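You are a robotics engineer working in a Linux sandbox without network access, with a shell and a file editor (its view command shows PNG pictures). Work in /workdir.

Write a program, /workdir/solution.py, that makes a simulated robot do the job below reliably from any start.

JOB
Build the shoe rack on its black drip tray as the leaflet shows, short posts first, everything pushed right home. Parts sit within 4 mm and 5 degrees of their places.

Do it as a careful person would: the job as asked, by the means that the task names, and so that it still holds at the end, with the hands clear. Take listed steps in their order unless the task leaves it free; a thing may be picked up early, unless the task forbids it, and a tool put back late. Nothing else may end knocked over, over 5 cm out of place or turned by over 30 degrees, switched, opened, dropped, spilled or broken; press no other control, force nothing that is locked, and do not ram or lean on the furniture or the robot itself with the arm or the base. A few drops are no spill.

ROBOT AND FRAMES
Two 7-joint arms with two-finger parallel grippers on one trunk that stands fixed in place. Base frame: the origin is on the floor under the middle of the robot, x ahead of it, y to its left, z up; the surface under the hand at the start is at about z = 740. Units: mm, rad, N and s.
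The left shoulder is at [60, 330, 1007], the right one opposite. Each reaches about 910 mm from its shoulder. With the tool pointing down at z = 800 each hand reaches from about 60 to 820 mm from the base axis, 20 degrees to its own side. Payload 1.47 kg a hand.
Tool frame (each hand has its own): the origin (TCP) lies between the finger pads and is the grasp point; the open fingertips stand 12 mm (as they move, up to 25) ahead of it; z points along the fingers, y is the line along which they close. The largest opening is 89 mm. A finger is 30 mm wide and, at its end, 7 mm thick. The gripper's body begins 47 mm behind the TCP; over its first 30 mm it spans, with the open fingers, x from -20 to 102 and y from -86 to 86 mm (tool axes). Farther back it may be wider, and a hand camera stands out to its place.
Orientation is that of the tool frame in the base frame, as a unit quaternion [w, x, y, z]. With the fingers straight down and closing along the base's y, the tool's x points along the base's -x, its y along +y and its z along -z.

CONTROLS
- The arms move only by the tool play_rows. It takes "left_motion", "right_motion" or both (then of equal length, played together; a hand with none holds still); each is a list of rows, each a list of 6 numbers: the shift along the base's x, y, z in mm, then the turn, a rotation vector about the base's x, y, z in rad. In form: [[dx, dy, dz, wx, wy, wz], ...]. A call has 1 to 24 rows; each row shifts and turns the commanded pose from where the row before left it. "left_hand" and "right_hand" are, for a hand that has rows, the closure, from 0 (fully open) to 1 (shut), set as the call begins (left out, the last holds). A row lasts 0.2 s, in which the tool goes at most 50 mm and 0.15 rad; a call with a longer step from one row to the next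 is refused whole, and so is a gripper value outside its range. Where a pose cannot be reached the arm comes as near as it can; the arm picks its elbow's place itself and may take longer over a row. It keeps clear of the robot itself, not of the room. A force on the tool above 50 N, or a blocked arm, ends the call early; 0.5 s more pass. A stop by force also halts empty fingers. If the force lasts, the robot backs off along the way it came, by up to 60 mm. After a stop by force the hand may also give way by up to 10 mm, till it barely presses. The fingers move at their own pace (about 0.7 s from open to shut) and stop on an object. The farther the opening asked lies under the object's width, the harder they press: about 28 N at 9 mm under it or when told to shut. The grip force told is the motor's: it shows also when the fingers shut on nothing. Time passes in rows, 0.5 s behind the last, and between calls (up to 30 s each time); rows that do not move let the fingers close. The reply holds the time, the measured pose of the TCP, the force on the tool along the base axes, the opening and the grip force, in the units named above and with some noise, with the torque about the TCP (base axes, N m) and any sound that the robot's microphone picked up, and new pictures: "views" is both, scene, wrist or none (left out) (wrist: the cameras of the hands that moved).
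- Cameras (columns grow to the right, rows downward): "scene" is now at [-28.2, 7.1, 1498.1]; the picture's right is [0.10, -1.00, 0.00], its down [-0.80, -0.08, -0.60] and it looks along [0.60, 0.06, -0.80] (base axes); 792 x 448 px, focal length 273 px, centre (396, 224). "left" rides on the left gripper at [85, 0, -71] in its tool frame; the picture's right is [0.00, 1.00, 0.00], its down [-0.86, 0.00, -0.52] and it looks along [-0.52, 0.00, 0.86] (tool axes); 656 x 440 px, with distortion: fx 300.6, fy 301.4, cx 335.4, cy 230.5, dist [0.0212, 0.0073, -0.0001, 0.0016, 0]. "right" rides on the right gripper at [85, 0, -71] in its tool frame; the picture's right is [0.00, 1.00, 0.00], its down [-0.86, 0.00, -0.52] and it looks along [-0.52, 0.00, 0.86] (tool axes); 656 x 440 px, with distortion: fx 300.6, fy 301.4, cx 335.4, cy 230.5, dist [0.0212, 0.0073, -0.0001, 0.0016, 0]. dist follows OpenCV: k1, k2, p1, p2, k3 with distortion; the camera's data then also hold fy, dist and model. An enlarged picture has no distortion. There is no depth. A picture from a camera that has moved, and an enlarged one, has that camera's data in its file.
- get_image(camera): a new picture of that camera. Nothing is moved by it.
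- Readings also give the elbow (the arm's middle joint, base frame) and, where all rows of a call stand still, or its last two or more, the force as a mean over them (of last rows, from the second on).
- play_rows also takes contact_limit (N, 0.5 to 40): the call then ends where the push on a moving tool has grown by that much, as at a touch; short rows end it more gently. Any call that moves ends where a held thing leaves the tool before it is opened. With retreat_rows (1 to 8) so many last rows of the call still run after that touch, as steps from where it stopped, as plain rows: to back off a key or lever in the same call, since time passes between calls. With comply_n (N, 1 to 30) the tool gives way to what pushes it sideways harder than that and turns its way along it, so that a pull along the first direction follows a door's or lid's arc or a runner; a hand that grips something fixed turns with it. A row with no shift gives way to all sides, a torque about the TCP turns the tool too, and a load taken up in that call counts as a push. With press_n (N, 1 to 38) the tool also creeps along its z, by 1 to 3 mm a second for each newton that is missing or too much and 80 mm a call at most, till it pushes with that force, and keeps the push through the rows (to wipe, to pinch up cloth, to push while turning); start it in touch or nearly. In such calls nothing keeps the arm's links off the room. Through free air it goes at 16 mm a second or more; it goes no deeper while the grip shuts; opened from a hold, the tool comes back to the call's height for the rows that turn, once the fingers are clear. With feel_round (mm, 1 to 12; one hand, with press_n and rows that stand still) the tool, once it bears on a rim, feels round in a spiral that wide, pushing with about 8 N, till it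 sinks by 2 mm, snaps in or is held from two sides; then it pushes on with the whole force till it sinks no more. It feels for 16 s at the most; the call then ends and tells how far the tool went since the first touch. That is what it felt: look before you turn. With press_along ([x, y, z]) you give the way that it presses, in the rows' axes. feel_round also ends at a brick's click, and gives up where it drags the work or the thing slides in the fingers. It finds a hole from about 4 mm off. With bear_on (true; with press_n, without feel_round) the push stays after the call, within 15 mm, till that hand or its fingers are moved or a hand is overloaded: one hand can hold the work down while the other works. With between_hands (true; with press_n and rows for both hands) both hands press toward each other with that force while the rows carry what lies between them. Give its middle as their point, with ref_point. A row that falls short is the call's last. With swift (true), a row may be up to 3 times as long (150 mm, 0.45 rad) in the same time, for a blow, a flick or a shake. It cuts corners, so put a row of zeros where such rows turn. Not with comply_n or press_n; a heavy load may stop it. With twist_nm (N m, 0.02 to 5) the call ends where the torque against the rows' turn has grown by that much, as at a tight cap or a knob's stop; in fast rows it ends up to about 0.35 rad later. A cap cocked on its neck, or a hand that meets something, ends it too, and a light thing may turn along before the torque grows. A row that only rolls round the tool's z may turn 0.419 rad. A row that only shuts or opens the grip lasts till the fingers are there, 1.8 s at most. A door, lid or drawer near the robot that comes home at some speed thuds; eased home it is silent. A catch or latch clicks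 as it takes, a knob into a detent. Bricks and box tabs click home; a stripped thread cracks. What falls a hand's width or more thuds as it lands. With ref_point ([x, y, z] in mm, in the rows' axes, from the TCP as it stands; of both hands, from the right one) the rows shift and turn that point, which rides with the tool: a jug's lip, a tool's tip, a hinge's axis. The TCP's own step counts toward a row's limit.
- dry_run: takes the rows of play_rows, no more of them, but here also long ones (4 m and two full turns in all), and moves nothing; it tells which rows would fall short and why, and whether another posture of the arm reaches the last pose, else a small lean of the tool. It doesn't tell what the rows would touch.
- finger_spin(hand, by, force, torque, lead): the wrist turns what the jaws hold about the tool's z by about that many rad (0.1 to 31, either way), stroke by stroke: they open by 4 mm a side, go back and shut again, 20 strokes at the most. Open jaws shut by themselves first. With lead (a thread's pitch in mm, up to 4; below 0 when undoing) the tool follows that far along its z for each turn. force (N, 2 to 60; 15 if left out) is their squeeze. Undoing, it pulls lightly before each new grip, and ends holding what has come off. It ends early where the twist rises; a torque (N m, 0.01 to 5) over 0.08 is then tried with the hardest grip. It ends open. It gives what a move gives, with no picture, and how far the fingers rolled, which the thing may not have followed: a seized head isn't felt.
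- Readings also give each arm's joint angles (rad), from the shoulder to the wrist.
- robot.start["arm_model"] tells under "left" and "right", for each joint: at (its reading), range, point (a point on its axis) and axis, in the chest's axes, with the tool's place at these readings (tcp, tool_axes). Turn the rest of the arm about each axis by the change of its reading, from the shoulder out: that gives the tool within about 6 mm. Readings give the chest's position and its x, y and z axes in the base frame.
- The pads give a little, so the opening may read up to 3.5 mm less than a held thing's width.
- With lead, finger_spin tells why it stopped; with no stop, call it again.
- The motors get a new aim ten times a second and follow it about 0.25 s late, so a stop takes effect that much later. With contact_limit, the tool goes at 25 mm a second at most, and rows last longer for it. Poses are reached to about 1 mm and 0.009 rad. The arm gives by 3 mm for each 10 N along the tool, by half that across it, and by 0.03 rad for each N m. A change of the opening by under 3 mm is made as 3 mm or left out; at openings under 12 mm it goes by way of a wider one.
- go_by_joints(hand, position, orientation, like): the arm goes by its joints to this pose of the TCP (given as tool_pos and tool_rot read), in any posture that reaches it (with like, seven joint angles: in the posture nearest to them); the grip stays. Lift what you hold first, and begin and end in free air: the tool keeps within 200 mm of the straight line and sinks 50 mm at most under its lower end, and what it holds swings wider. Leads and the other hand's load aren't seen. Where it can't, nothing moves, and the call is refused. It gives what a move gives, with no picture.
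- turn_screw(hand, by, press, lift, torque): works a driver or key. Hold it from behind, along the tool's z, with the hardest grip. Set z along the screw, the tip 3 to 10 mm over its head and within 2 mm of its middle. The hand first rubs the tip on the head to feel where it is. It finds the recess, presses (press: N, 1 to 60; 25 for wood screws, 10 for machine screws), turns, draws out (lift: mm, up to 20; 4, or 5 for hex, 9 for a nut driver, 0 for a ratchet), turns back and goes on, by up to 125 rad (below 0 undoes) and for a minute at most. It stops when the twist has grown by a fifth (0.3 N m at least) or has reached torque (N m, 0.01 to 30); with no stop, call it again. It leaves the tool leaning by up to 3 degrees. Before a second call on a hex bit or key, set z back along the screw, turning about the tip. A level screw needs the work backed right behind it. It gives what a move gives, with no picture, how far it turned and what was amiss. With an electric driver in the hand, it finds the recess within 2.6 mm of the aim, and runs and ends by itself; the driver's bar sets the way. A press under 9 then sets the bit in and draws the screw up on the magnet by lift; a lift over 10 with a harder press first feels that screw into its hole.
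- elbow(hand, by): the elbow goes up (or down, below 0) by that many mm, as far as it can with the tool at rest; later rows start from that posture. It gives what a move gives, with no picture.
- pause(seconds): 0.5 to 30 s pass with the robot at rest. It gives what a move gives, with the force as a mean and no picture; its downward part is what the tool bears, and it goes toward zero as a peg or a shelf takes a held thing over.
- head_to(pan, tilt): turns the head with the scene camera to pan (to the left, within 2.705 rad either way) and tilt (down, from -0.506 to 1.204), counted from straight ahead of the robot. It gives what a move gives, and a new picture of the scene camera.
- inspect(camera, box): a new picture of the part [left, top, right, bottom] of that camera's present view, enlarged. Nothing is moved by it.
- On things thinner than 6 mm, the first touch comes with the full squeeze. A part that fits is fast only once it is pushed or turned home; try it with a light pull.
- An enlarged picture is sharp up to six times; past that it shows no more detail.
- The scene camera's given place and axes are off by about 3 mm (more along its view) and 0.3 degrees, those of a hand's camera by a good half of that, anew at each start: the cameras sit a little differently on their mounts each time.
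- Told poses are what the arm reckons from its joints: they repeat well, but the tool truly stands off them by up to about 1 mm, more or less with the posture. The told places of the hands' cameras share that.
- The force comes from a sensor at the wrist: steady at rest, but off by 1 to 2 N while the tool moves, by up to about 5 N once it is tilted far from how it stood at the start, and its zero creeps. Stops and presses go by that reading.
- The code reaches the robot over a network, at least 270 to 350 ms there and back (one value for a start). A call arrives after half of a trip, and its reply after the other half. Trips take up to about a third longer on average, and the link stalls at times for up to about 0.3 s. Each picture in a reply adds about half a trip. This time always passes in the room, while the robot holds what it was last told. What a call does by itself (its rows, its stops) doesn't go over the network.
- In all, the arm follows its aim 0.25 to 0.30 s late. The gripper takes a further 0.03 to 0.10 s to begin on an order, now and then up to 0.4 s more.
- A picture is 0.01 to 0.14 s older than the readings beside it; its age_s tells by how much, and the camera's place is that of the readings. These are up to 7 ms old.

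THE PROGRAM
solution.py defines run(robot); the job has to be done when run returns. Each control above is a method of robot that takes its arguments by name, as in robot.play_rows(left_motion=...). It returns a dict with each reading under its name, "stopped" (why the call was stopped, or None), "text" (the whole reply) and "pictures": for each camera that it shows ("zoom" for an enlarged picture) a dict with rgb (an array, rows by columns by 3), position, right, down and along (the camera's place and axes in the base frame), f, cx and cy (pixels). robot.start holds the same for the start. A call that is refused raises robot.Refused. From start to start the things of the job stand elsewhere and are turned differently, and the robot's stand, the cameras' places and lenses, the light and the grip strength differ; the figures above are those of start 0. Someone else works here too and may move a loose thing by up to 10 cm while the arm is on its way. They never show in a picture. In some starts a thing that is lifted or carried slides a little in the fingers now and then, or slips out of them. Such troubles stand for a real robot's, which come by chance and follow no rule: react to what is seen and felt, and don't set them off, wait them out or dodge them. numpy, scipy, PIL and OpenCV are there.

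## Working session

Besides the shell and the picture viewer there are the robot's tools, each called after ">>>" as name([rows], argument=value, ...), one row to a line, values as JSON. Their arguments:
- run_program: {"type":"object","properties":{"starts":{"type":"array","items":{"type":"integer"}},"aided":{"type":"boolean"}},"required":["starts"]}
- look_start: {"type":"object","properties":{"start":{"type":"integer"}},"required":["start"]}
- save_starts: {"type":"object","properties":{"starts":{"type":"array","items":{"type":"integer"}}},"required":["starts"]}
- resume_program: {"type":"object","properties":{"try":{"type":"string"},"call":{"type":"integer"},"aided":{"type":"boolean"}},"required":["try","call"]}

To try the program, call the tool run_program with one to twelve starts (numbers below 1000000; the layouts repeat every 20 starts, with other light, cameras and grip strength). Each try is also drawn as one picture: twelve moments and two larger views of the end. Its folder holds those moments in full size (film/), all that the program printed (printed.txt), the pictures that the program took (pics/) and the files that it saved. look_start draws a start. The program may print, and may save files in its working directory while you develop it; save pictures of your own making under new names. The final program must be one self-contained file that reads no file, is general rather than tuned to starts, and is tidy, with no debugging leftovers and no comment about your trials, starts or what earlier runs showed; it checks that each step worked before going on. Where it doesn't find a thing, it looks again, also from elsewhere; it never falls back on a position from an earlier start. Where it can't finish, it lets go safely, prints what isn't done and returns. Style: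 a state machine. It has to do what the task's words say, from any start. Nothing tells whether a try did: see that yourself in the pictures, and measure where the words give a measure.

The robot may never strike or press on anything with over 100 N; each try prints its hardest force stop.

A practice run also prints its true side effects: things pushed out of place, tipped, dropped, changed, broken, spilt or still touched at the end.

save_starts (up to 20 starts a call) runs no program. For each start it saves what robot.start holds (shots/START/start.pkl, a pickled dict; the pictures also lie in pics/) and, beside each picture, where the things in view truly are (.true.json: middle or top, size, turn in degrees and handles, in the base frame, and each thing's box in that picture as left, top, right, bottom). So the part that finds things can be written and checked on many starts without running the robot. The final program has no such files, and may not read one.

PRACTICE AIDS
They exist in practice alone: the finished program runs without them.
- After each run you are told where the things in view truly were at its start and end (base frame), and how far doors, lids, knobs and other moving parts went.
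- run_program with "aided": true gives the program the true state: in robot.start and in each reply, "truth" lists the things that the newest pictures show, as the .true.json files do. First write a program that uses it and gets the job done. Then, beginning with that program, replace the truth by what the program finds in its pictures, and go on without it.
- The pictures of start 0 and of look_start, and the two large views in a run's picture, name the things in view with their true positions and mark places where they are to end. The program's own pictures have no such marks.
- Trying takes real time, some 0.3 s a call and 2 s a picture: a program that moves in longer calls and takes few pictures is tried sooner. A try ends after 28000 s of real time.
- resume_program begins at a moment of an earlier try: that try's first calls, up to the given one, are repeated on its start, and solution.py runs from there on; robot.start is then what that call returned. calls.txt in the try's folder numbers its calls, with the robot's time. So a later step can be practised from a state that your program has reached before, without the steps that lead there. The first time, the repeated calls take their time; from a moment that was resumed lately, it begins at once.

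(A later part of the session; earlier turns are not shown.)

>>> run_program(starts=[20,40,60,80,100,120,140,160], aided=true)

```text
start 20: the program ran to its end; ended at 133 s after 73 calls; force stops 0; side effects: none; picture: runs/008_start20/film.png
truly, at the start (base frame, mm): rack drip tray middle [579.0, 95.0, 754.0], turned -92.0 degrees; short post middle [371.0, 180.0, 775.0], turned -91.0 degrees; short post middle [370.0, 135.0, 775.0], turned -91.0 degrees; short post middle [369.0, 91.0, 775.0], turned -91.0 degrees; short post middle [368.0, 46.0, 775.0], turned -91.0 degrees; side rail middle [535.0, 351.0, 762.0], turned -86.0 degrees; side rail middle [624.0, 427.0, 762.0], turned -86.0 degrees; shelf tube middle [570.0, -181.0, 760.0], turned 11.0 degrees; shelf tube middle [579.0, -224.0, 760.0], turned 11.0 degrees; shelf tube middle [587.0, -266.0, 760.0], turned 11.0 degrees; long post middle [375.0, 358.0, 815.0], turned -91.0 degrees; long post middle [374.0, 313.0, 815.0], turned -91.0 degrees; long post middle [373.0, 269.0, 815.0], turned -91.0 degrees; long post middle [372.0, 224.0, 815.0], turned -91.0 degrees; side rail middle [494.0, 492.0, 762.0], turned -92.0 degrees; side rail middle [575.0, 609.0, 762.0], turned -128.0 degrees
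truly, at the end (base frame, mm): rack drip tray middle [579.0, 95.0, 754.0], turned -92.0 degrees; short post middle [371.0, 180.0, 775.0], turned -91.0 degrees; short post middle [370.0, 135.0, 775.0], turned -91.0 degrees; short post middle [369.0, 91.0, 775.0], turned -91.0 degrees; short post middle [368.0, 46.0, 775.0], turned -91.0 degrees; side rail middle [535.0, 351.0, 762.0], turned -86.0 degrees; side rail middle [624.0, 427.0, 762.0], turned -86.0 degrees; shelf tube middle [570.0, -180.0, 760.0], turned 11.0 degrees; shelf tube middle [579.0, -222.0, 760.0], turned 11.0 degrees; shelf tube middle [587.0, -264.0, 760.0], turned 11.0 degrees; long post middle [375.0, 358.0, 815.0], turned -91.0 degrees; long post middle [374.0, 313.0, 815.0], turned -91.0 degrees; long post middle [373.0, 269.0, 815.0], turned -91.0 degrees; long post middle [372.0, 224.0, 815.0], turned -91.0 degrees; side rail middle [494.0, 492.0, 762.0], turned -92.0 degrees; side rail middle [575.0, 609.0, 762.0], turned -128.0 degrees
 -1 28] z71 tilt0
carry2 68.6 g 16.0 short post inhand [-7  0 27] z70 tilt0
carry3 70.5 g 16.0 short post inhand [-7  0 28] z70 tilt0
carry4 72.3 g 16.0 short post inhand [-7  0 29] z71 tilt0
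carry5 74.0 g 16.0 short post inhand [-8  0 28] z70 tilt0
shift [0, 0, -46] c=803.0 t 77.1 365.3 45.9 803.5 F 0.0 0.0 0.4 T 0.0 0.03 -0.02 g 16.0 stopped in row 10 (left hand): the force on the tool changed by as much as was asked; the commanded pose now lies on the row's line, as far along as the tool got
grip t 78.4 365.3 45.9 803.5 F -0.1 0.0 0.2 T 0.01 0.01 -0.02 g 27.5
released 78.4 g 27.5 short post inhand [-7  0 28] z70 tilt0
up 80.3 g 27.5
side rail approach0 88.1 g 35.5
side rail approach1 89.5 g 35.5
side rail approach2 91.0 g 35.5
grip t 92.3 493.6 487.5 776.1 F -0.6 -0.3 1.2 T 0.05 0.12 0.02 g 26.0
carry0 93.6 g 26.0 side rail inhand [-3 -5 14] z44 tilt0
carry1 94.8 g 26.0 side rail inhand [-3 -5 14] z44 tilt0
carry2 96.3 g 26.0 side rail inhand [-3 -5 14] z44 tilt0
carry3 98.1 g 26.0 side rail inhand [-2 -4 14] z45 tilt0
carry4 100.0 g 26.0 side rail inhand [-3 -4 13] z45 tilt0
carry5 101.8 g 26.0 side rail inhand [-2 -4 14] z45 tilt0
shift [0, 0, -46] c=775.0 t 105.0 493.9 487.0 776.2 F -0.1 0.1 0.2 T 0.0 -0.03 -0.01 g 26.0 stopped in row 10 (left hand): the force on the tool changed by as much as was asked; the commanded pose now lies on the row's line, as far along as the tool got
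grip t 106.2 493.8 487.1 776.2 F -0.2 0.0 0.2 T 0.01 -0.01 -0.01 g 36.0
released 106.2 g 36.0 side rail inhand [-2 -5 14] z44 tilt0
up 109.1 g 36.0
shelf tube approach0 112.2 g 27.5
shelf tube approach1 113.8 g 27.5
shelf tube approach2 115.2 g 27.5
grip t 116.7 574.4 -223.0 772.6 F -0.1 -0.1 -0.2 T -0.02 -0.02 -0.03 g 15.6
carry0 117.9 g 15.6 shelf tube inhand [ 0 -1 13] z19 tilt10
carry1 119.4 g 15.6 shelf tube inhand [-1  0 14] z19 tilt10
carry2 120.8 g 15.6 shelf tube inhand [-1  0 14] z19 tilt10
carry3 122.7 g 15.6 shelf tube inhand [ 0 -1 13] z19 tilt10
carry4 124.5 g 15.6 shelf tube inhand [ 0  0 14] z19 tilt10
carry5 126.2 g 15.6 shelf tube inhand [-1  0 14] z19 tilt10
shift [0, 0, -46] c=772.0 t 129.3 575.1 -223.4 772.5 F -0.6 0.0 0.8 T -0.06 0.11 0.01 g 15.6 stopped in row 10 (right hand): the force on the tool changed by as much as was asked; the commanded pose now lies on the row's line, as far along as the tool got
grip t 130.6 575.0 -223.4 772.5 F -0.3 0.1 0.3 T -0.01 -0.03 0.0 g 27.5
released 130.6 g 27.5 shelf tube inhand [ 0 -1 13] z19 tilt11
up 132.6 g 27.5

start 40: the program ran to its end; ended at 129 s after 73 calls; force stops 0; side effects: none; picture: runs/008_start40/film.png
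truly, at the start (base frame, mm): rack drip tray middle [579.0, 95.0, 754.0], turned -92.0 degrees; short post middle [371.0, 180.0, 775.0], turned -91.0 degrees; short post middle [370.0, 135.0, 775.0], turned -91.0 degrees; short post middle [369.0, 91.0, 775.0], turned -91.0 degrees; short post middle [368.0, 46.0, 775.0], turned -91.0 degrees; side rail middle [535.0, 351.0, 762.0], turned -86.0 degrees; side rail middle [624.0, 427.0, 762.0], turned -86.0 degrees; shelf tube middle [570.0, -181.0, 760.0], turned 11.0 degrees; shelf tube middle [579.0, -224.0, 760.0], turned 11.0 degrees; shelf tube middle [587.0, -266.0, 760.0], turned 11.0 degrees; long post middle [375.0, 358.0, 815.0], turned -91.0 degrees; long post middle [374.0, 313.0, 815.0], turned -91.0 degrees; long post middle [373.0, 269.0, 815.0], turned -91.0 degrees; long post middle [372.0, 224.0, 815.0], turned -91.0 degrees; side rail middle [494.0, 492.0, 762.0], turned -92.0 degrees; side rail middle [575.0, 609.0, 762.0], turned -128.0 degrees
truly, at the end (base frame, mm): rack drip tray middle [579.0, 95.0, 754.0], turned -92.0 degrees; short post middle [371.0, 180.0, 775.0], turned -91.0 degrees; short post middle [370.0, 135.0, 775.0], turned -91.0 degrees; short post middle [369.0, 91.0, 775.0], turned -91.0 degrees; short post middle [369.0, 45.0, 775.0], turned -91.0 degrees; side rail middle [535.0, 351.0, 762.0], turned -86.0 degrees; side rail middle [624.0, 427.0, 762.0], turned -86.0 degrees; shelf tube middle [571.0, -181.0, 760.0], turned 11.0 degrees; shelf tube middle [579.0, -222.0, 760.0], turned 11.0 degrees; shelf tube middle [587.0, -264.0, 760.0], turned 11.0 degrees; long post middle [375.0, 358.0, 815.0], turned -91.0 degrees; long post middle [374.0, 313.0, 815.0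], turned -91.0 degrees; long post middle [373.0, 269.0, 815.0], turned -91.0 degrees; long post middle [372.0, 224.0, 815.0], turned -91.0 degrees; side rail middle [494.0, 492.0, 762.0], turned -92.0 degrees; side rail middle [575.0, 609.0, 762.0], turned -128.0 degrees
 28.1
grip t 63.3 365.0 45.9 804.1 F -0.2 0.1 -0.2 T 0.0 -0.02 0.0 g 15.8
carry0 64.5 g 15.8 short post inhand [-7  0 28] z70 tilt0
carry1 65.7 g 15.8 short post inhand [-6  0 28] z70 tilt0
carry2 67.0 g 15.8 short post inhand [-7  0 29] z70 tilt0
carry3 68.8 g 15.8 short post inhand [-7  0 29] z70 tilt0
carry4 70.6 g 15.8 short post inhand [-6  0 29] z70 tilt0
carry5 72.2 g 15.8 short post inhand [-7  0 28] z70 tilt0
shift [0, 0, -46] c=803.0 t 75.4 365.1 45.3 804.0 F 0.0 0.0 -0.1 T 0.04 0.02 0.02 g 15.8 stopped in row 10 (left hand): the force on the tool changed by as much as was asked; the commanded pose now lies on the row's line, as far along as the tool got
grip t 76.6 365.2 45.3 804.0 F 0.1 0.1 -0.1 T -0.01 0.02 0.01 g 27.7
released 76.6 g 27.7 short post inhand [-6  0 29] z70 tilt0
up 78.4 g 27.7
side rail approach0 86.1 g 35.6
side rail approach1 87.5 g 35.6
side rail approach2 88.8 g 35.6
grip t 90.2 493.4 488.0 776.2 F -0.1 -0.2 0.1 T 0.05 0.03 0.0 g 26.1
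carry0 91.4 g 26.1 side rail inhand [-3 -4 14] z44 tilt0
carry1 92.6 g 26.1 side rail inhand [-2 -4 14] z44 tilt0
carry2 94.2 g 26.1 side rail inhand [-2 -4 14] z44 tilt0
carry3 96.1 g 26.1 side rail inhand [-3 -5 14] z45 tilt0
carry4 98.0 g 26.1 side rail inhand [-3 -4 14] z44 tilt0
carry5 99.6 g 26.1 side rail inhand [-2 -4 13] z45 tilt0
shift [0, 0, -46] c=775.0 t 103.1 494.3 487.4 775.9 F -0.1 -0.2 0.0 T 0.05 -0.1 0.03 g 26.1 stopped in row 10 (left hand): the force on the tool changed by as much as was asked; the commanded pose now lies on the row's line, as far along as the tool got
grip t 104.3 494.4 487.4 775.9 F 0.0 -0.1 0.0 T 0.02 0.0 0.02 g 36.0
released 104.3 g 36.0 side rail inhand [-3 -5 14] z44 tilt0
up 106.3 g 36.0
shelf tube approach0 109.4 g 27.7
shelf tube approach1 111.0 g 27.7
shelf tube approach2 112.5 g 27.7
grip t 113.7 575.6 -222.4 773.2 F -0.1 -1.0 -0.3 T 0.05 -0.06 0.1 g 15.5
carry0 115.0 g 15.5 shelf tube inhand [-2  0 13] z19 tilt11
carry1 116.2 g 15.5 shelf tube inhand [-2  0 13] z18 tilt11
carry2 117.7 g 15.5 shelf tube inhand [-2  1 13] z19 tilt11
carry3 119.5 g 15.5 shelf tube inhand [-2  1 13] z20 tilt11
carry4 121.3 g 15.5 shelf tube inhand [-2  1 13] z20 tilt11
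carry5 122.9 g 15.5 shelf tube inhand [-1  1 13] z19 tilt11
shift [0, 0, -46] c=772.0 t 125.7 576.1 -222.1 773.2 F 0.7 -0.7 1.6 T -0.04 0.02 0.07 g 15.5
grip t 126.9 575.7 -222.1 771.9 F 0.2 0.0 -0.1 T 0.01 0.02 0.02 g 27.7
released 126.9 g 27.7 shelf tube inhand [-1  1 12] z19 tilt11
up 128.9 g 27.7

start 60: the program ran to its end; ended at 134 s after 73 calls; force stops 0; side effects: none; picture: runs/008_start60/film.png
truly, at the start (base frame, mm): rack drip tray middle [579.0, 95.0, 754.0], turned -92.0 degrees; short post middle [371.0, 180.0, 775.0], turned -91.0 degrees; short post middle [370.0, 135.0, 775.0], turned -91.0 degrees; short post middle [369.0, 91.0, 775.0], turned -91.0 degrees; short post middle [368.0, 46.0, 775.0], turned -91.0 degrees; side rail middle [535.0, 351.0, 762.0], turned -86.0 degrees; side rail middle [624.0, 427.0, 762.0], turned -86.0 degrees; shelf tube middle [570.0, -181.0, 760.0], turned 11.0 degrees; shelf tube middle [579.0, -224.0, 760.0], turned 11.0 degrees; shelf tube middle [587.0, -266.0, 760.0], turned 11.0 degrees; long post middle [375.0, 358.0, 815.0], turned -91.0 degrees; long post middle [374.0, 313.0, 815.0], turned -91.0 degrees; long post middle [373.0, 269.0, 815.0], turned -91.0 degrees; long post middle [372.0, 224.0, 815.0], turned -91.0 degrees; side rail middle [494.0, 492.0, 762.0], turned -92.0 degrees; side rail middle [575.0, 609.0, 762.0], turned -128.0 degrees
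truly, at the end (base frame, mm): rack drip tray middle [579.0, 95.0, 754.0], turned -92.0 degrees; short post middle [371.0, 180.0, 775.0], turned -91.0 degrees; short post middle [370.0, 135.0, 775.0], turned -91.0 degrees; short post middle [369.0, 91.0, 775.0], turned -91.0 degrees; short post middle [369.0, 45.0, 775.0], turned -91.0 degrees; side rail middle [536.0, 351.0, 762.0], turned -86.0 degrees; side rail middle [624.0, 427.0, 762.0], turned -86.0 degrees; shelf tube middle [570.0, -180.0, 760.0], turned 11.0 degrees; shelf tube middle [579.0, -222.0, 760.0], turned 11.0 degrees; shelf tube middle [587.0, -264.0, 760.0], turned 11.0 degrees; long post middle [375.0, 358.0, 815.0], turned -91.0 degrees; long post middle [374.0, 313.0, 815.0], turned -91.0 degrees; long post middle [373.0, 269.0, 815.0], turned -91.0 degrees; long post middle [372.0, 224.0, 815.0], turned -91.0 degrees; side rail middle [494.0, 493.0, 762.0], turned -92.0 degrees; side rail middle [575.0, 609.0, 762.0], turned -128.0 degrees
 [-6  1 28] z70 tilt0
carry2 71.7 g 15.9 short post inhand [-6  1 28] z70 tilt0
carry3 73.6 g 15.9 short post inhand [-7  1 29] z71 tilt0
carry4 75.4 g 15.9 short post inhand [-6  1 28] z71 tilt0
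carry5 77.0 g 15.9 short post inhand [-6  0 29] z70 tilt0
shift [0, 0, -46] c=803.0 t 80.1 365.0 45.2 803.6 F 0.0 0.0 0.9 T -0.03 0.03 0.0 g 15.9 stopped in row 10 (left hand): the force on the tool changed by as much as was asked; the commanded pose now lies on the row's line, as far along as the tool got
grip t 81.4 364.2 45.1 803.3 F -0.1 0.4 0.5 T -0.06 0.01 -0.01 g 27.5
released 81.4 g 27.5 short post inhand [-5  0 28] z70 tilt0
up 83.2 g 27.5
side rail approach0 90.9 g 35.7
side rail approach1 92.4 g 35.7
side rail approach2 93.8 g 35.7
grip t 95.0 493.7 488.2 776.6 F -0.1 0.4 0.3 T -0.07 -0.03 0.0 g 26.1
carry0 96.3 g 26.1 side rail inhand [-2 -5 15] z45 tilt0
carry1 97.5 g 26.1 side rail inhand [-3 -5 14] z44 tilt0
carry2 98.9 g 26.1 side rail inhand [-3 -4 14] z44 tilt0
carry3 100.9 g 26.1 side rail inhand [-2 -4 14] z45 tilt0
carry4 102.7 g 26.1 side rail inhand [-2 -5 15] z45 tilt0
carry5 104.3 g 26.1 side rail inhand [-2 -5 14] z44 tilt0
shift [0, 0, -46] c=775.0 t 107.5 493.6 487.8 776.5 F -0.4 0.0 0.5 T 0.01 -0.07 0.01 g 26.1 stopped in row 10 (left hand): the force on the tool changed by as much as was asked; the commanded pose now lies on the row's line, as far along as the tool got
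grip t 108.7 493.6 487.8 776.5 F -0.3 0.2 0.6 T -0.03 -0.02 0.0 g 36.0
released 108.7 g 36.0 side rail inhand [-2 -5 14] z44 tilt0
up 110.9 g 36.0
shelf tube approach0 114.0 g 27.5
shelf tube approach1 115.4 g 27.5
shelf tube approach2 116.8 g 27.5
grip t 118.1 575.5 -222.0 772.6 F 0.4 -0.5 0.5 T -0.04 -0.04 0.08 g 15.7
carry0 119.3 g 15.7 shelf tube inhand [-2  0 13] z19 tilt10
carry1 120.5 g 15.7 shelf tube inhand [-2  0 13] z18 tilt10
carry2 122.0 g 15.7 shelf tube inhand [-2  0 13] z19 tilt10
carry3 123.8 g 15.7 shelf tube inhand [-2  0 13] z19 tilt10
carry4 125.7 g 15.7 shelf tube inhand [-2  1 13] z19 tilt10
carry5 127.3 g 15.7 shelf tube inhand [-2  1 12] z19 tilt10
shift [0, 0, -46] c=772.0 t 130.5 575.9 -222.2 772.5 F 0.2 0.0 0.2 T -0.01 0.05 0.02 g 15.7 stopped in row 10 (right hand): the force on the tool changed by as much as was asked; the commanded pose now lies on the row's line, as far along as the tool got
grip t 131.7 575.9 -222.3 772.5 F 0.3 0.0 0.8 T -0.02 0.06 0.01 g 27.5
released 131.7 g 27.5 shelf tube inhand [-1  0 13] z19 tilt11
up 133.7 g 27.5

start 80: the program ran to its end; ended at 136 s after 73 calls; force stops 0; side effects: none; picture: runs/008_start80/film.png
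truly, at the start (base frame, mm): rack drip tray middle [579.0, 95.0, 754.0], turned -92.0 degrees; short post middle [371.0, 180.0, 775.0], turned -91.0 degrees; short post middle [370.0, 135.0, 775.0], turned -91.0 degrees; short post middle [369.0, 91.0, 775.0], turned -91.0 degrees; short post middle [368.0, 46.0, 775.0], turned -91.0 degrees; side rail middle [535.0, 351.0, 762.0], turned -86.0 degrees; side rail middle [624.0, 427.0, 762.0], turned -86.0 degrees; shelf tube middle [570.0, -181.0, 760.0], turned 11.0 degrees; shelf tube middle [579.0, -224.0, 760.0], turned 11.0 degrees; shelf tube middle [587.0, -266.0, 760.0], turned 11.0 degrees; long post middle [375.0, 358.0, 815.0], turned -91.0 degrees; long post middle [374.0, 313.0, 815.0], turned -91.0 degrees; long post middle [373.0, 269.0, 815.0], turned -91.0 degrees; long post middle [372.0, 224.0, 815.0], turned -91.0 degrees; side rail middle [494.0, 492.0, 762.0], turned -92.0 degrees; side rail middle [575.0, 609.0, 762.0], turned -128.0 degrees
truly, at the end (base frame, mm): rack drip tray middle [579.0, 95.0, 754.0], turned -92.0 degrees; short post middle [371.0, 180.0, 775.0], turned -91.0 degrees; short post middle [370.0, 135.0, 775.0], turned -91.0 degrees; short post middle [369.0, 91.0, 775.0], turned -91.0 degrees; short post middle [369.0, 46.0, 775.0], turned -98.0 degrees; side rail middle [536.0, 351.0, 762.0], turned -86.0 degrees; side rail middle [624.0, 427.0, 762.0], turned -86.0 degrees; shelf tube middle [570.0, -180.0, 760.0], turned 11.0 degrees; shelf tube middle [578.0, -222.0, 760.0], turned 11.0 degrees; shelf tube middle [587.0, -264.0, 760.0], turned 11.0 degrees; long post middle [375.0, 358.0, 815.0], turned -91.0 degrees; long post middle [374.0, 313.0, 815.0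], turned -91.0 degrees; long post middle [373.0, 269.0, 815.0], turned -91.0 degrees; long post middle [372.0, 224.0, 815.0], turned -91.0 degrees; side rail middle [494.0, 492.0, 762.0], turned -92.0 degrees; side rail middle [575.0, 609.0, 762.0], turned -128.0 degrees
28.1
grip t 68.2 364.7 46.2 803.6 F 0.1 0.3 -0.1 T -0.03 0.03 0.0 g 16.0
carry0 69.5 g 16.0 short post inhand [-6  0 29] z70 tilt0
carry1 70.8 g 16.0 short post inhand [-7  0 28] z70 tilt0
carry2 72.3 g 16.0 short post inhand [-7  0 28] z70 tilt0
carry3 74.3 g 15.7 short post inhand [-7  0 29] z70 tilt0
carry4 76.2 g 15.7 short post inhand [-7  0 28] z70 tilt0
carry5 77.9 g 15.7 short post inhand [-7  0 28] z70 tilt0
shift [0, 0, -46] c=803.0 t 80.8 365.3 46.0 803.6 F 0.2 0.2 2.9 T 0.0 -0.05 0.01 g 15.7
grip t 82.2 365.0 46.3 802.5 F 0.0 0.3 -0.2 T -0.02 -0.01 0.0 g 27.5
released 82.2 g 27.5 short post inhand [-6  0 27] z70 tilt0
up 84.2 g 27.5
side rail approach0 90.6 g 35.6
side rail approach1 92.2 g 35.6
side rail approach2 93.8 g 35.6
grip t 95.1 493.4 487.5 775.1 F 0.2 0.1 -0.2 T 0.0 0.0 0.0 g 25.9
carry0 96.4 g 25.9 side rail inhand [-3 -4 13] z44 tilt0
carry1 97.8 g 25.9 side rail inhand [-2 -5 13] z44 tilt0
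carry2 99.3 g 25.9 side rail inhand [-2 -4 13] z44 tilt0
carry3 101.2 g 25.9 side rail inhand [-2 -5 13] z45 tilt0
carry4 103.1 g 25.9 side rail inhand [-2 -4 13] z45 tilt0
carry5 104.9 g 25.9 side rail inhand [-2 -4 13] z45 tilt0
shift [0, 0, -46] c=775.0 t 108.2 493.7 487.9 775.3 F 0.0 0.1 -0.4 T -0.02 -0.03 0.0 g 25.9 stopped in row 10 (left hand): the force on the tool changed by as much as was asked; the commanded pose now lies on the row's line, as far along as the tool got
grip t 109.5 493.7 487.9 775.3 F 0.0 0.0 0.0 T 0.02 0.01 0.01 g 36.0
released 109.5 g 36.0 side rail inhand [-2 -4 13] z44 tilt0
up 111.6 g 36.0
shelf tube approach0 114.9 g 27.5
shelf tube approach1 116.4 g 27.5
shelf tube approach2 117.9 g 27.5
grip t 119.3 574.8 -222.4 773.2 F 1.0 -0.8 0.4 T -0.06 0.04 -0.11 g 15.7
carry0 120.6 g 15.7 shelf tube inhand [-1  0 15] z19 tilt11
carry1 122.0 g 15.7 shelf tube inhand [-1  0 14] z19 tilt11
carry2 123.6 g 15.7 shelf tube inhand [-1  0 13] z19 tilt11
carry3 125.5 g 15.7 shelf tube inhand [-1 -1 14] z19 tilt11
carry4 127.4 g 15.7 shelf tube inhand [-1  0 14] z20 tilt11
carry5 129.2 g 15.7 shelf tube inhand [-1  0 14] z19 tilt11
shift [0, 0, -46] c=772.0 t 132.5 574.9 -223.2 773.2 F 0.7 0.1 0.7 T -0.03 0.04 -0.01 g 15.7 stopped in row 10 (right hand): the force on the tool changed by as much as was asked; the commanded pose now lies on the row's line, as far along as the tool got
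grip t 133.9 574.9 -222.3 773.3 F 0.8 0.2 0.3 T -0.05 0.12 -0.01 g 27.5
released 133.9 g 27.5 shelf tube inhand [-2  0 14] z19 tilt11
up 136.1 g 27.5

start 100: the program ran to its end; ended at 142 s after 73 calls; force stops 0; side effects: none; picture: runs/008_start100/film.png
truly, at the start (base frame, mm): rack drip tray middle [579.0, 95.0, 754.0], turned -92.0 degrees; short post middle [371.0, 180.0, 775.0], turned -91.0 degrees; short post middle [370.0, 135.0, 775.0], turned -91.0 degrees; short post middle [369.0, 91.0, 775.0], turned -91.0 degrees; short post middle [368.0, 46.0, 775.0], turned -91.0 degrees; side rail middle [535.0, 351.0, 762.0], turned -86.0 degrees; side rail middle [624.0, 427.0, 762.0], turned -86.0 degrees; shelf tube middle [570.0, -181.0, 760.0], turned 11.0 degrees; shelf tube middle [579.0, -224.0, 760.0], turned 11.0 degrees; shelf tube middle [587.0, -266.0, 760.0], turned 11.0 degrees; long post middle [375.0, 358.0, 815.0], turned -91.0 degrees; long post middle [374.0, 313.0, 815.0], turned -91.0 degrees; long post middle [373.0, 269.0, 815.0], turned -91.0 degrees; long post middle [372.0, 224.0, 815.0], turned -91.0 degrees; side rail middle [494.0, 492.0, 762.0], turned -92.0 degrees; side rail middle [575.0, 609.0, 762.0], turned -128.0 degrees
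truly, at the end (base frame, mm): rack drip tray middle [579.0, 95.0, 754.0], turned -92.0 degrees; short post middle [371.0, 180.0, 775.0], turned -91.0 degrees; short post middle [370.0, 135.0, 775.0], turned -91.0 degrees; short post middle [369.0, 91.0, 775.0], turned -91.0 degrees; short post middle [369.0, 46.0, 775.0], turned -91.0 degrees; side rail middle [535.0, 351.0, 762.0], turned -86.0 degrees; side rail middle [624.0, 427.0, 762.0], turned -86.0 degrees; shelf tube middle [570.0, -179.0, 760.0], turned 11.0 degrees; shelf tube middle [579.0, -221.0, 760.0], turned 11.0 degrees; shelf tube middle [587.0, -263.0, 760.0], turned 11.0 degrees; long post middle [375.0, 358.0, 815.0], turned -91.0 degrees; long post middle [374.0, 313.0, 815.0], turned -91.0 degrees; long post middle [373.0, 269.0, 815.0], turned -91.0 degrees; long post middle [372.0, 224.0, 815.0], turned -91.0 degrees; side rail middle [494.0, 493.0, 762.0], turned -92.0 degrees; side rail middle [575.0, 609.0, 762.0], turned -128.0 degrees
 g 27.6 shelf tube inhand [-1  0 12] z19 tilt11
up 62.0 g 27.6
short post approach0 66.6 g 28.0
short post approach1 69.0 g 28.0
short post approach2 70.7 g 28.0
grip t 72.1 365.0 45.2 803.5 F -0.1 -0.3 0.1 T 0.05 -0.02 0.02 g 16.0
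carry0 73.4 g 16.0 short post inhand [-6 -1 28] z70 tilt0
carry1 74.8 g 16.0 short post inhand [-7  0 29] z71 tilt1
carry2 76.3 g 16.0 short post inhand [-6  0 28] z71 tilt0
carry3 78.3 g 16.0 short post inhand [-6  0 28] z70 tilt1
carry4 80.3 g 16.0 short post inhand [-6  0 28] z70 tilt0
carry5 82.1 g 16.0 short post inhand [-6 -1 28] z70 tilt0
shift [0, 0, -46] c=803.0 t 85.4 365.3 45.2 803.5 F 0.3 -0.2 0.6 T 0.06 0.03 0.03 g 16.0 stopped in row 10 (left hand): the force on the tool changed by as much as was asked; the commanded pose now lies on the row's line, as far along as the tool got
grip t 86.9 365.3 45.1 803.5 F 0.1 -0.3 0.1 T 0.06 0.01 0.02 g 27.6
released 86.9 g 27.6 short post inhand [-6 -1 28] z70 tilt0
up 88.8 g 27.6
side rail approach0 95.4 g 35.6
side rail approach1 97.7 g 35.6
side rail approach2 99.2 g 35.6
grip t 100.6 493.4 488.7 776.2 F 0.1 -0.1 0.1 T 0.01 0.0 0.0 g 26.0
carry0 102.0 g 26.0 side rail inhand [-2 -5 14] z45 tilt0
carry1 103.4 g 26.0 side rail inhand [-3 -5 14] z44 tilt0
carry2 104.9 g 26.0 side rail inhand [-2 -5 14] z44 tilt0
carry3 106.9 g 26.0 side rail inhand [-2 -5 14] z45 tilt0
carry4 108.8 g 26.0 side rail inhand [-2 -4 14] z44 tilt0
carry5 110.6 g 26.0 side rail inhand [-3 -5 13] z45 tilt0
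shift [0, 0, -46] c=775.0 t 113.6 493.6 488.8 775.9 F 0.4 -0.2 1.6 T 0.04 0.19 0.01 g 26.0
grip t 115.0 493.5 488.8 775.0 F 0.2 -0.4 0.2 T 0.07 0.03 0.01 g 36.0
released 115.0 g 36.0 side rail inhand [-2 -4 13] z44 tilt0
up 117.3 g 36.0
shelf tube approach0 120.6 g 27.6
shelf tube approach1 122.2 g 27.6
shelf tube approach2 123.7 g 27.6
grip t 125.0 574.1 -221.9 772.5 F 0.2 0.1 -0.1 T -0.02 0.02 0.02 g 15.6
carry0 126.4 g 15.6 shelf tube inhand [ 0  1 13] z19 tilt11
carry1 127.8 g 15.6 shelf tube inhand [-1  1 13] z19 tilt11
carry2 129.3 g 15.6 shelf tube inhand [ 0  0 14] z19 tilt11
carry3 131.4 g 15.6 shelf tube inhand [-1  0 14] z19 tilt11
carry4 133.3 g 15.6 shelf tube inhand [-1  0 14] z21 tilt11
carry5 135.1 g 15.6 shelf tube inhand [-1  0 13] z20 tilt11
shift [0, 0, -46] c=772.0 t 138.1 574.9 -221.7 772.4 F -1.2 -0.6 3.9 T -0.07 0.17 0.0 g 15.6
grip t 139.4 574.7 -221.9 771.5 F 0.2 0.1 -0.1 T -0.01 0.02 0.02 g 27.6
released 139.4 g 27.6 shelf tube inhand [ 0  0 12] z19 tilt11
up 141.6 g 27.6

start 120: the program ran to its end; ended at 133 s after 73 calls; force stops 0; side effects: none; picture: runs/008_start120/film.png
truly, at the start (base frame, mm): rack drip tray middle [579.0, 95.0, 754.0], turned -92.0 degrees; short post middle [371.0, 180.0, 775.0], turned -91.0 degrees; short post middle [370.0, 135.0, 775.0], turned -91.0 degrees; short post middle [369.0, 91.0, 775.0], turned -91.0 degrees; short post middle [368.0, 46.0, 775.0], turned -91.0 degrees; side rail middle [535.0, 351.0, 762.0], turned -86.0 degrees; side rail middle [624.0, 427.0, 762.0], turned -86.0 degrees; shelf tube middle [570.0, -181.0, 760.0], turned 11.0 degrees; shelf tube middle [579.0, -224.0, 760.0], turned 11.0 degrees; shelf tube middle [587.0, -266.0, 760.0],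 turned 11.0 degrees; long post middle [375.0, 358.0, 815.0], turned -91.0 degrees; long post middle [374.0, 313.0, 815.0], turned -91.0 degrees; long post middle [373.0, 269.0, 815.0], turned -91.0 degrees; long post middle [372.0, 224.0, 815.0], turned -91.0 degrees; side rail middle [494.0, 492.0, 762.0], turned -92.0 degrees; side rail middle [575.0, 609.0, 762.0], turned -128.0 degrees
truly, at the end (base frame, mm): rack drip tray middle [579.0, 95.0, 754.0], turned -92.0 degrees; short post middle [371.0, 180.0, 775.0], turned -91.0 degrees; short post middle [370.0, 135.0, 775.0], turned -91.0 degrees; short post middle [369.0, 91.0, 775.0], turned -91.0 degrees; short post middle [369.0, 45.0, 775.0], turned -101.0 degrees; side rail middle [535.0, 351.0, 762.0], turned -86.0 degrees; side rail middle [624.0, 427.0, 762.0], turned -86.0 degrees; shelf tube middle [570.0, -178.0, 760.0], turned 11.0 degrees; shelf tube middle [579.0, -220.0, 760.0], turned 11.0 degrees; shelf tube middle [586.0, -263.0, 760.0], turned 11.0 degrees; long post middle [375.0, 358.0, 815.0], turned -91.0 degrees; long post middle [374.0, 313.0, 815.0], turned -91.0 degrees; long post middle [373.0, 269.0, 815.0], turned -91.0 degrees; long post middle [372.0, 224.0, 815.0], turned -91.0 degrees; side rail middle [494.0, 492.0, 762.0], turned -92.0 degrees; side rail middle [575.0, 609.0, 762.0], turned -128.0 degrees
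67.4 364.8 45.9 804.1 F -0.5 0.2 0.3 T -0.04 -0.04 -0.01 g 16.0
carry0 68.7 g 16.0 short post inhand [-7  0 29] z71 tilt1
carry1 69.9 g 16.0 short post inhand [-7  0 29] z70 tilt1
carry2 71.4 g 16.0 short post inhand [-7  0 28] z70 tilt0
carry3 73.2 g 15.7 short post inhand [-7  1 28] z70 tilt0
carry4 75.1 g 15.7 short post inhand [-7  1 28] z70 tilt0
carry5 76.8 g 15.7 short post inhand [-8  1 31] z70 tilt0
shift [0, 0, -46] c=803.0 t 79.8 365.7 45.2 806.6 F -0.5 0.7 -0.3 T -0.1 -0.08 -0.04 g 15.7 stopped in row 10 (left hand): the force on the tool changed by as much as was asked; the commanded pose now lies on the row's line, as far along as the tool got
grip t 81.0 364.7 45.2 806.7 F -0.5 0.4 0.1 T -0.06 -0.07 -0.02 g 27.7
released 81.0 g 27.7 short post inhand [-7  0 31] z70 tilt0
up 82.9 g 27.7
side rail approach0 89.2 g 35.6
side rail approach1 90.7 g 35.6
side rail approach2 92.1 g 35.6
grip t 93.6 493.0 488.0 776.3 F -0.2 0.0 0.1 T -0.03 -0.03 -0.01 g 26.0
carry0 94.8 g 26.0 side rail inhand [-2 -5 14] z44 tilt0
carry1 96.1 g 26.0 side rail inhand [-2 -4 14] z44 tilt0
carry2 97.5 g 26.0 side rail inhand [-3 -4 14] z44 tilt0
carry3 99.4 g 26.0 side rail inhand [-3 -4 14] z44 tilt0
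carry4 101.4 g 26.0 side rail inhand [-2 -5 14] z45 tilt0
carry5 103.0 g 26.0 side rail inhand [-2 -4 15] z45 tilt0
shift [0, 0, -46] c=775.0 t 105.9 493.8 488.0 776.3 F -0.3 0.0 1.4 T 0.06 -0.23 0.0 g 26.0
grip t 107.1 493.0 488.0 774.5 F -0.3 0.2 0.1 T -0.04 -0.03 -0.01 g 36.1
released 107.1 g 36.1 side rail inhand [-1 -4 12] z44 tilt0
up 109.3 g 36.1
shelf tube approach0 112.4 g 27.7
shelf tube approach1 114.0 g 27.7
shelf tube approach2 115.5 g 27.7
grip t 116.7 574.9 -222.1 773.8 F 0.8 -0.9 0.3 T 0.0 0.06 0.01 g 15.7
carry0 118.0 g 15.7 shelf tube inhand [-1 -1 14] z20 tilt11
carry1 119.2 g 15.7 shelf tube inhand [-2 -2 14] z19 tilt11
carry2 120.7 g 15.7 shelf tube inhand [-1 -1 14] z19 tilt11
carry3 122.5 g 15.7 shelf tube inhand [-1 -1 14] z21 tilt11
carry4 124.5 g 15.7 shelf tube inhand [-2 -1 15] z19 tilt11
carry5 126.1 g 15.7 shelf tube inhand [-2 -1 14] z20 tilt11
shift [0, 0, -46] c=772.0 t 129.3 575.9 -222.0 773.6 F 0.0 -0.3 1.1 T -0.01 0.07 0.04 g 15.7 stopped in row 10 (right hand): the force on the tool changed by as much as was asked; the commanded pose now lies on the row's line, as far along as the tool got
grip t 130.6 575.8 -222.0 773.6 F 0.0 -0.2 0.2 T 0.01 0.0 0.03 g 27.7
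released 130.6 g 27.7 shelf tube inhand [-1 -1 14] z19 tilt11
up 132.6 g 27.7

start 140: the program ran to its end; ended at 142 s after 73 calls; force stops 0; side effects: none; picture: runs/008_start140/film.png
truly, at the start (base frame, mm): rack drip tray middle [579.0, 95.0, 754.0], turned -92.0 degrees; short post middle [371.0, 180.0, 775.0], turned -91.0 degrees; short post middle [370.0, 135.0, 775.0], turned -91.0 degrees; short post middle [369.0, 91.0, 775.0], turned -91.0 degrees; short post middle [368.0, 46.0, 775.0], turned -91.0 degrees; side rail middle [535.0, 351.0, 762.0], turned -86.0 degrees; side rail middle [624.0, 427.0, 762.0], turned -86.0 degrees; shelf tube middle [570.0, -181.0, 760.0], turned 11.0 degrees; shelf tube middle [579.0, -224.0, 760.0], turned 11.0 degrees; shelf tube middle [587.0, -266.0, 760.0], turned 11.0 degrees; long post middle [375.0, 358.0, 815.0], turned -91.0 degrees; long post middle [374.0, 313.0, 815.0], turned -91.0 degrees; long post middle [373.0, 269.0, 815.0], turned -91.0 degrees; long post middle [372.0, 224.0, 815.0], turned -91.0 degrees; side rail middle [494.0, 492.0, 762.0], turned -92.0 degrees; side rail middle [575.0, 609.0, 762.0], turned -128.0 degrees
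truly, at the end (base frame, mm): rack drip tray middle [579.0, 95.0, 754.0], turned -92.0 degrees; short post middle [371.0, 180.0, 775.0], turned -91.0 degrees; short post middle [370.0, 135.0, 775.0], turned -91.0 degrees; short post middle [369.0, 91.0, 775.0], turned -91.0 degrees; short post middle [368.0, 46.0, 775.0], turned -91.0 degrees; side rail middle [535.0, 350.0, 762.0], turned -86.0 degrees; side rail middle [624.0, 427.0, 762.0], turned -86.0 degrees; shelf tube middle [570.0, -179.0, 760.0], turned 12.0 degrees; shelf tube middle [579.0, -221.0, 760.0], turned 11.0 degrees; shelf tube middle [587.0, -263.0, 760.0], turned 11.0 degrees; long post middle [375.0, 358.0, 815.0], turned -91.0 degrees; long post middle [374.0, 313.0, 815.0], turned -91.0 degrees; long post middle [373.0, 269.0, 815.0], turned -91.0 degrees; long post middle [372.0, 224.0, 815.0], turned -91.0 degrees; side rail middle [494.0, 492.0, 762.0], turned -92.0 degrees; side rail middle [575.0, 609.0, 762.0], turned -128.0 degrees
28] z71 tilt0
carry2 74.5 g 15.9 short post inhand [-7  0 29] z70 tilt0
carry3 76.5 g 15.9 short post inhand [-6  0 29] z70 tilt0
carry4 78.5 g 15.9 short post inhand [-6  0 29] z70 tilt0
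carry5 80.2 g 15.9 short post inhand [-7  1 29] z70 tilt0
shift [0, 0, -46] c=803.0 t 83.4 364.9 46.3 804.1 F 0.0 0.7 0.2 T -0.14 -0.01 -0.04 g 15.9 stopped in row 10 (left hand): the force on the tool changed by as much as was asked; the commanded pose now lies on the row's line, as far along as the tool got
grip t 84.8 364.9 46.3 804.1 F -0.1 0.8 0.2 T -0.12 0.0 -0.04 g 27.6
released 84.8 g 27.6 short post inhand [-7  0 28] z70 tilt0
up 86.8 g 27.6
side rail approach0 95.0 g 35.7
side rail approach1 96.5 g 35.7
side rail approach2 98.1 g 35.7
grip t 99.4 493.3 486.9 776.0 F 0.1 0.4 0.3 T -0.1 0.01 -0.02 g 26.1
carry0 100.8 g 26.1 side rail inhand [-2 -4 15] z44 tilt0
carry1 102.1 g 26.1 side rail inhand [-2 -4 14] z44 tilt0
carry2 103.6 g 26.1 side rail inhand [-2 -4 14] z44 tilt0
carry3 105.7 g 26.1 side rail inhand [-3 -4 14] z44 tilt0
carry4 107.8 g 26.1 side rail inhand [-2 -4 14] z44 tilt0
carry5 109.5 g 26.1 side rail inhand [-3 -4 14] z44 tilt0
shift [0, 0, -46] c=775.0 t 113.0 493.9 487.4 776.2 F -0.1 0.3 -0.1 T -0.08 -0.04 -0.01 g 26.1 stopped in row 10 (left hand): the force on the tool changed by as much as was asked; the commanded pose now lies on the row's line, as far along as the tool got
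grip t 114.3 493.9 487.4 776.2 F 0.1 0.4 0.0 T -0.08 0.01 0.0 g 36.0
released 114.3 g 36.0 side rail inhand [-3 -5 14] z44 tilt0
up 116.5 g 36.0
shelf tube approach0 119.8 g 27.6
shelf tube approach1 121.3 g 27.6
shelf tube approach2 122.8 g 27.6
grip t 124.1 575.4 -221.7 772.9 F 0.4 -0.6 0.1 T -0.03 0.04 0.02 g 15.6
carry0 125.5 g 15.6 shelf tube inhand [-1  0 13] z19 tilt11
carry1 127.0 g 15.6 shelf tube inhand [-1  0 13] z19 tilt11
carry2 128.7 g 15.6 shelf tube inhand [-2  0 13] z19 tilt11
carry3 130.9 g 15.6 shelf tube inhand [-2  0 14] z19 tilt11
carry4 132.9 g 15.6 shelf tube inhand [-1  0 13] z19 tilt11
carry5 134.7 g 15.6 shelf tube inhand [-1 -1 14] z19 tilt11
shift [0, 0, -46] c=772.0 t 138.2 575.7 -221.5 773.0 F -0.2 -0.4 0.3 T 0.01 -0.06 -0.03 g 15.6 stopped in row 10 (right hand): the force on the tool changed by as much as was asked; the commanded pose now lies on the row's line, as far along as the tool got
grip t 139.6 575.7 -221.5 773.0 F -0.1 0.1 0.1 T -0.02 -0.01 0.0 g 27.6
released 139.6 g 27.6 shelf tube inhand [-1  0 13] z19 tilt11
up 141.9 g 27.6

start 160: the program ran to its end; ended at 137 s after 73 calls; force stops 0; side effects: none; picture: runs/008_start160/film.png
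truly, at the start (base frame, mm): rack drip tray middle [579.0, 95.0, 754.0], turned -92.0 degrees; short post middle [371.0, 180.0, 775.0], turned -91.0 degrees; short post middle [370.0, 135.0, 775.0], turned -91.0 degrees; short post middle [369.0, 91.0, 775.0], turned -91.0 degrees; short post middle [368.0, 46.0, 775.0], turned -91.0 degrees; side rail middle [535.0, 351.0, 762.0], turned -86.0 degrees; side rail middle [624.0, 427.0, 762.0], turned -86.0 degrees; shelf tube middle [570.0, -181.0, 760.0], turned 11.0 degrees; shelf tube middle [579.0, -224.0, 760.0], turned 11.0 degrees; shelf tube middle [587.0, -266.0, 760.0], turned 11.0 degrees; long post middle [375.0, 358.0, 815.0], turned -91.0 degrees; long post middle [374.0, 313.0, 815.0], turned -91.0 degrees; long post middle [373.0, 269.0, 815.0], turned -91.0 degrees; long post middle [372.0, 224.0, 815.0], turned -91.0 degrees; side rail middle [494.0, 492.0, 762.0], turned -92.0 degrees; side rail middle [575.0, 609.0, 762.0], turned -128.0 degrees
truly, at the end (base frame, mm): rack drip tray middle [579.0, 95.0, 754.0], turned -92.0 degrees; short post middle [371.0, 180.0, 775.0], turned -91.0 degrees; short post middle [370.0, 135.0, 775.0], turned -91.0 degrees; short post middle [369.0, 91.0, 775.0], turned -91.0 degrees; short post middle [369.0, 45.0, 775.0], turned -92.0 degrees; side rail middle [535.0, 351.0, 762.0], turned -86.0 degrees; side rail middle [624.0, 427.0, 762.0], turned -86.0 degrees; shelf tube middle [570.0, -180.0, 760.0], turned 11.0 degrees; shelf tube middle [579.0, -222.0, 760.0], turned 11.0 degrees; shelf tube middle [587.0, -264.0, 760.0], turned 11.0 degrees; long post middle [375.0, 358.0, 815.0], turned -91.0 degrees; long post middle [374.0, 313.0, 815.0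], turned -91.0 degrees; long post middle [373.0, 269.0, 815.0], turned -91.0 degrees; long post middle [372.0, 224.0, 815.0], turned -91.0 degrees; side rail middle [494.0, 492.0, 762.0], turned -92.0 degrees; side rail middle [575.0, 609.0, 762.0], turned -128.0 degrees
p t 68.7 364.9 45.3 803.9 F -0.2 -0.4 0.2 T 0.05 -0.03 0.04 g 16.1
carry0 70.0 g 16.1 short post inhand [-7  0 28] z70 tilt0
carry1 71.3 g 16.1 short post inhand [-6  0 28] z70 tilt0
carry2 72.8 g 16.1 short post inhand [-7  0 28] z70 tilt0
carry3 74.7 g 16.1 short post inhand [-6  0 28] z70 tilt0
carry4 76.6 g 16.1 short post inhand [-6  0 28] z70 tilt0
carry5 78.3 g 16.1 short post inhand [-6  0 28] z70 tilt0
shift [0, 0, -46] c=803.0 t 81.5 365.0 45.3 803.9 F 0.0 0.1 0.6 T 0.0 0.0 0.01 g 16.1 stopped in row 10 (left hand): the force on the tool changed by as much as was asked; the commanded pose now lies on the row's line, as far along as the tool got
grip t 82.8 365.0 45.2 803.9 F -0.3 0.0 0.3 T 0.01 -0.02 0.01 g 27.5
released 82.8 g 27.5 short post inhand [-6  0 29] z70 tilt0
up 84.7 g 27.5
side rail approach0 92.6 g 35.6
side rail approach1 94.1 g 35.6
side rail approach2 95.5 g 35.6
grip t 96.8 493.7 487.4 776.1 F 0.0 -0.2 0.6 T 0.02 0.0 0.01 g 26.0
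carry0 98.2 g 26.0 side rail inhand [-3 -4 14] z44 tilt0
carry1 99.4 g 26.0 side rail inhand [-3 -4 14] z45 tilt0
carry2 100.9 g 26.0 side rail inhand [-3 -4 14] z44 tilt0
carry3 102.8 g 26.0 side rail inhand [-3 -4 14] z46 tilt0
carry4 104.7 g 26.0 side rail inhand [-2 -4 14] z45 tilt0
carry5 106.4 g 26.0 side rail inhand [-3 -5 14] z45 tilt0
shift [0, 0, -46] c=775.0 t 109.9 493.8 487.7 776.0 F 0.1 0.3 0.6 T -0.02 -0.11 0.03 g 26.0 stopped in row 10 (left hand): the force on the tool changed by as much as was asked; the commanded pose now lies on the row's line, as far along as the tool got
grip t 111.2 493.8 487.6 776.0 F -0.1 0.0 0.4 T 0.01 -0.01 0.01 g 36.3
released 111.2 g 36.3 side rail inhand [-2 -4 14] z44 tilt0
up 114.1 g 36.3
shelf tube approach0 117.3 g 27.5
shelf tube approach1 118.8 g 27.5
shelf tube approach2 120.2 g 27.5
grip t 121.5 575.5 -222.3 773.0 F 0.4 -0.6 -0.3 T 0.05 -0.05 -0.02 g 15.6
carry0 122.8 g 15.6 shelf tube inhand [-1  0 13] z19 tilt10
carry1 124.1 g 15.6 shelf tube inhand [-1  0 13] z19 tilt10
carry2 125.6 g 15.6 shelf tube inhand [-2  0 13] z19 tilt10
carry3 127.5 g 15.6 shelf tube inhand [-2  0 13] z19 tilt11
carry4 129.4 g 15.6 shelf tube inhand [-2  0 13] z19 tilt11
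carry5 131.1 g 15.6 shelf tube inhand [-2  0 13] z19 tilt11
shift [0, 0, -46] c=772.0 t 134.0 575.8 -222.4 772.8 F -0.3 -0.8 0.9 T 0.09 -0.25 -0.02 g 15.6
grip t 135.2 575.4 -222.3 771.4 F 0.0 -0.1 -0.3 T 0.01 -0.01 0.01 g 27.5
released 135.2 g 27.5 shelf tube inhand [-1  0 12] z19 tilt11
up 137.3 g 27.5
```

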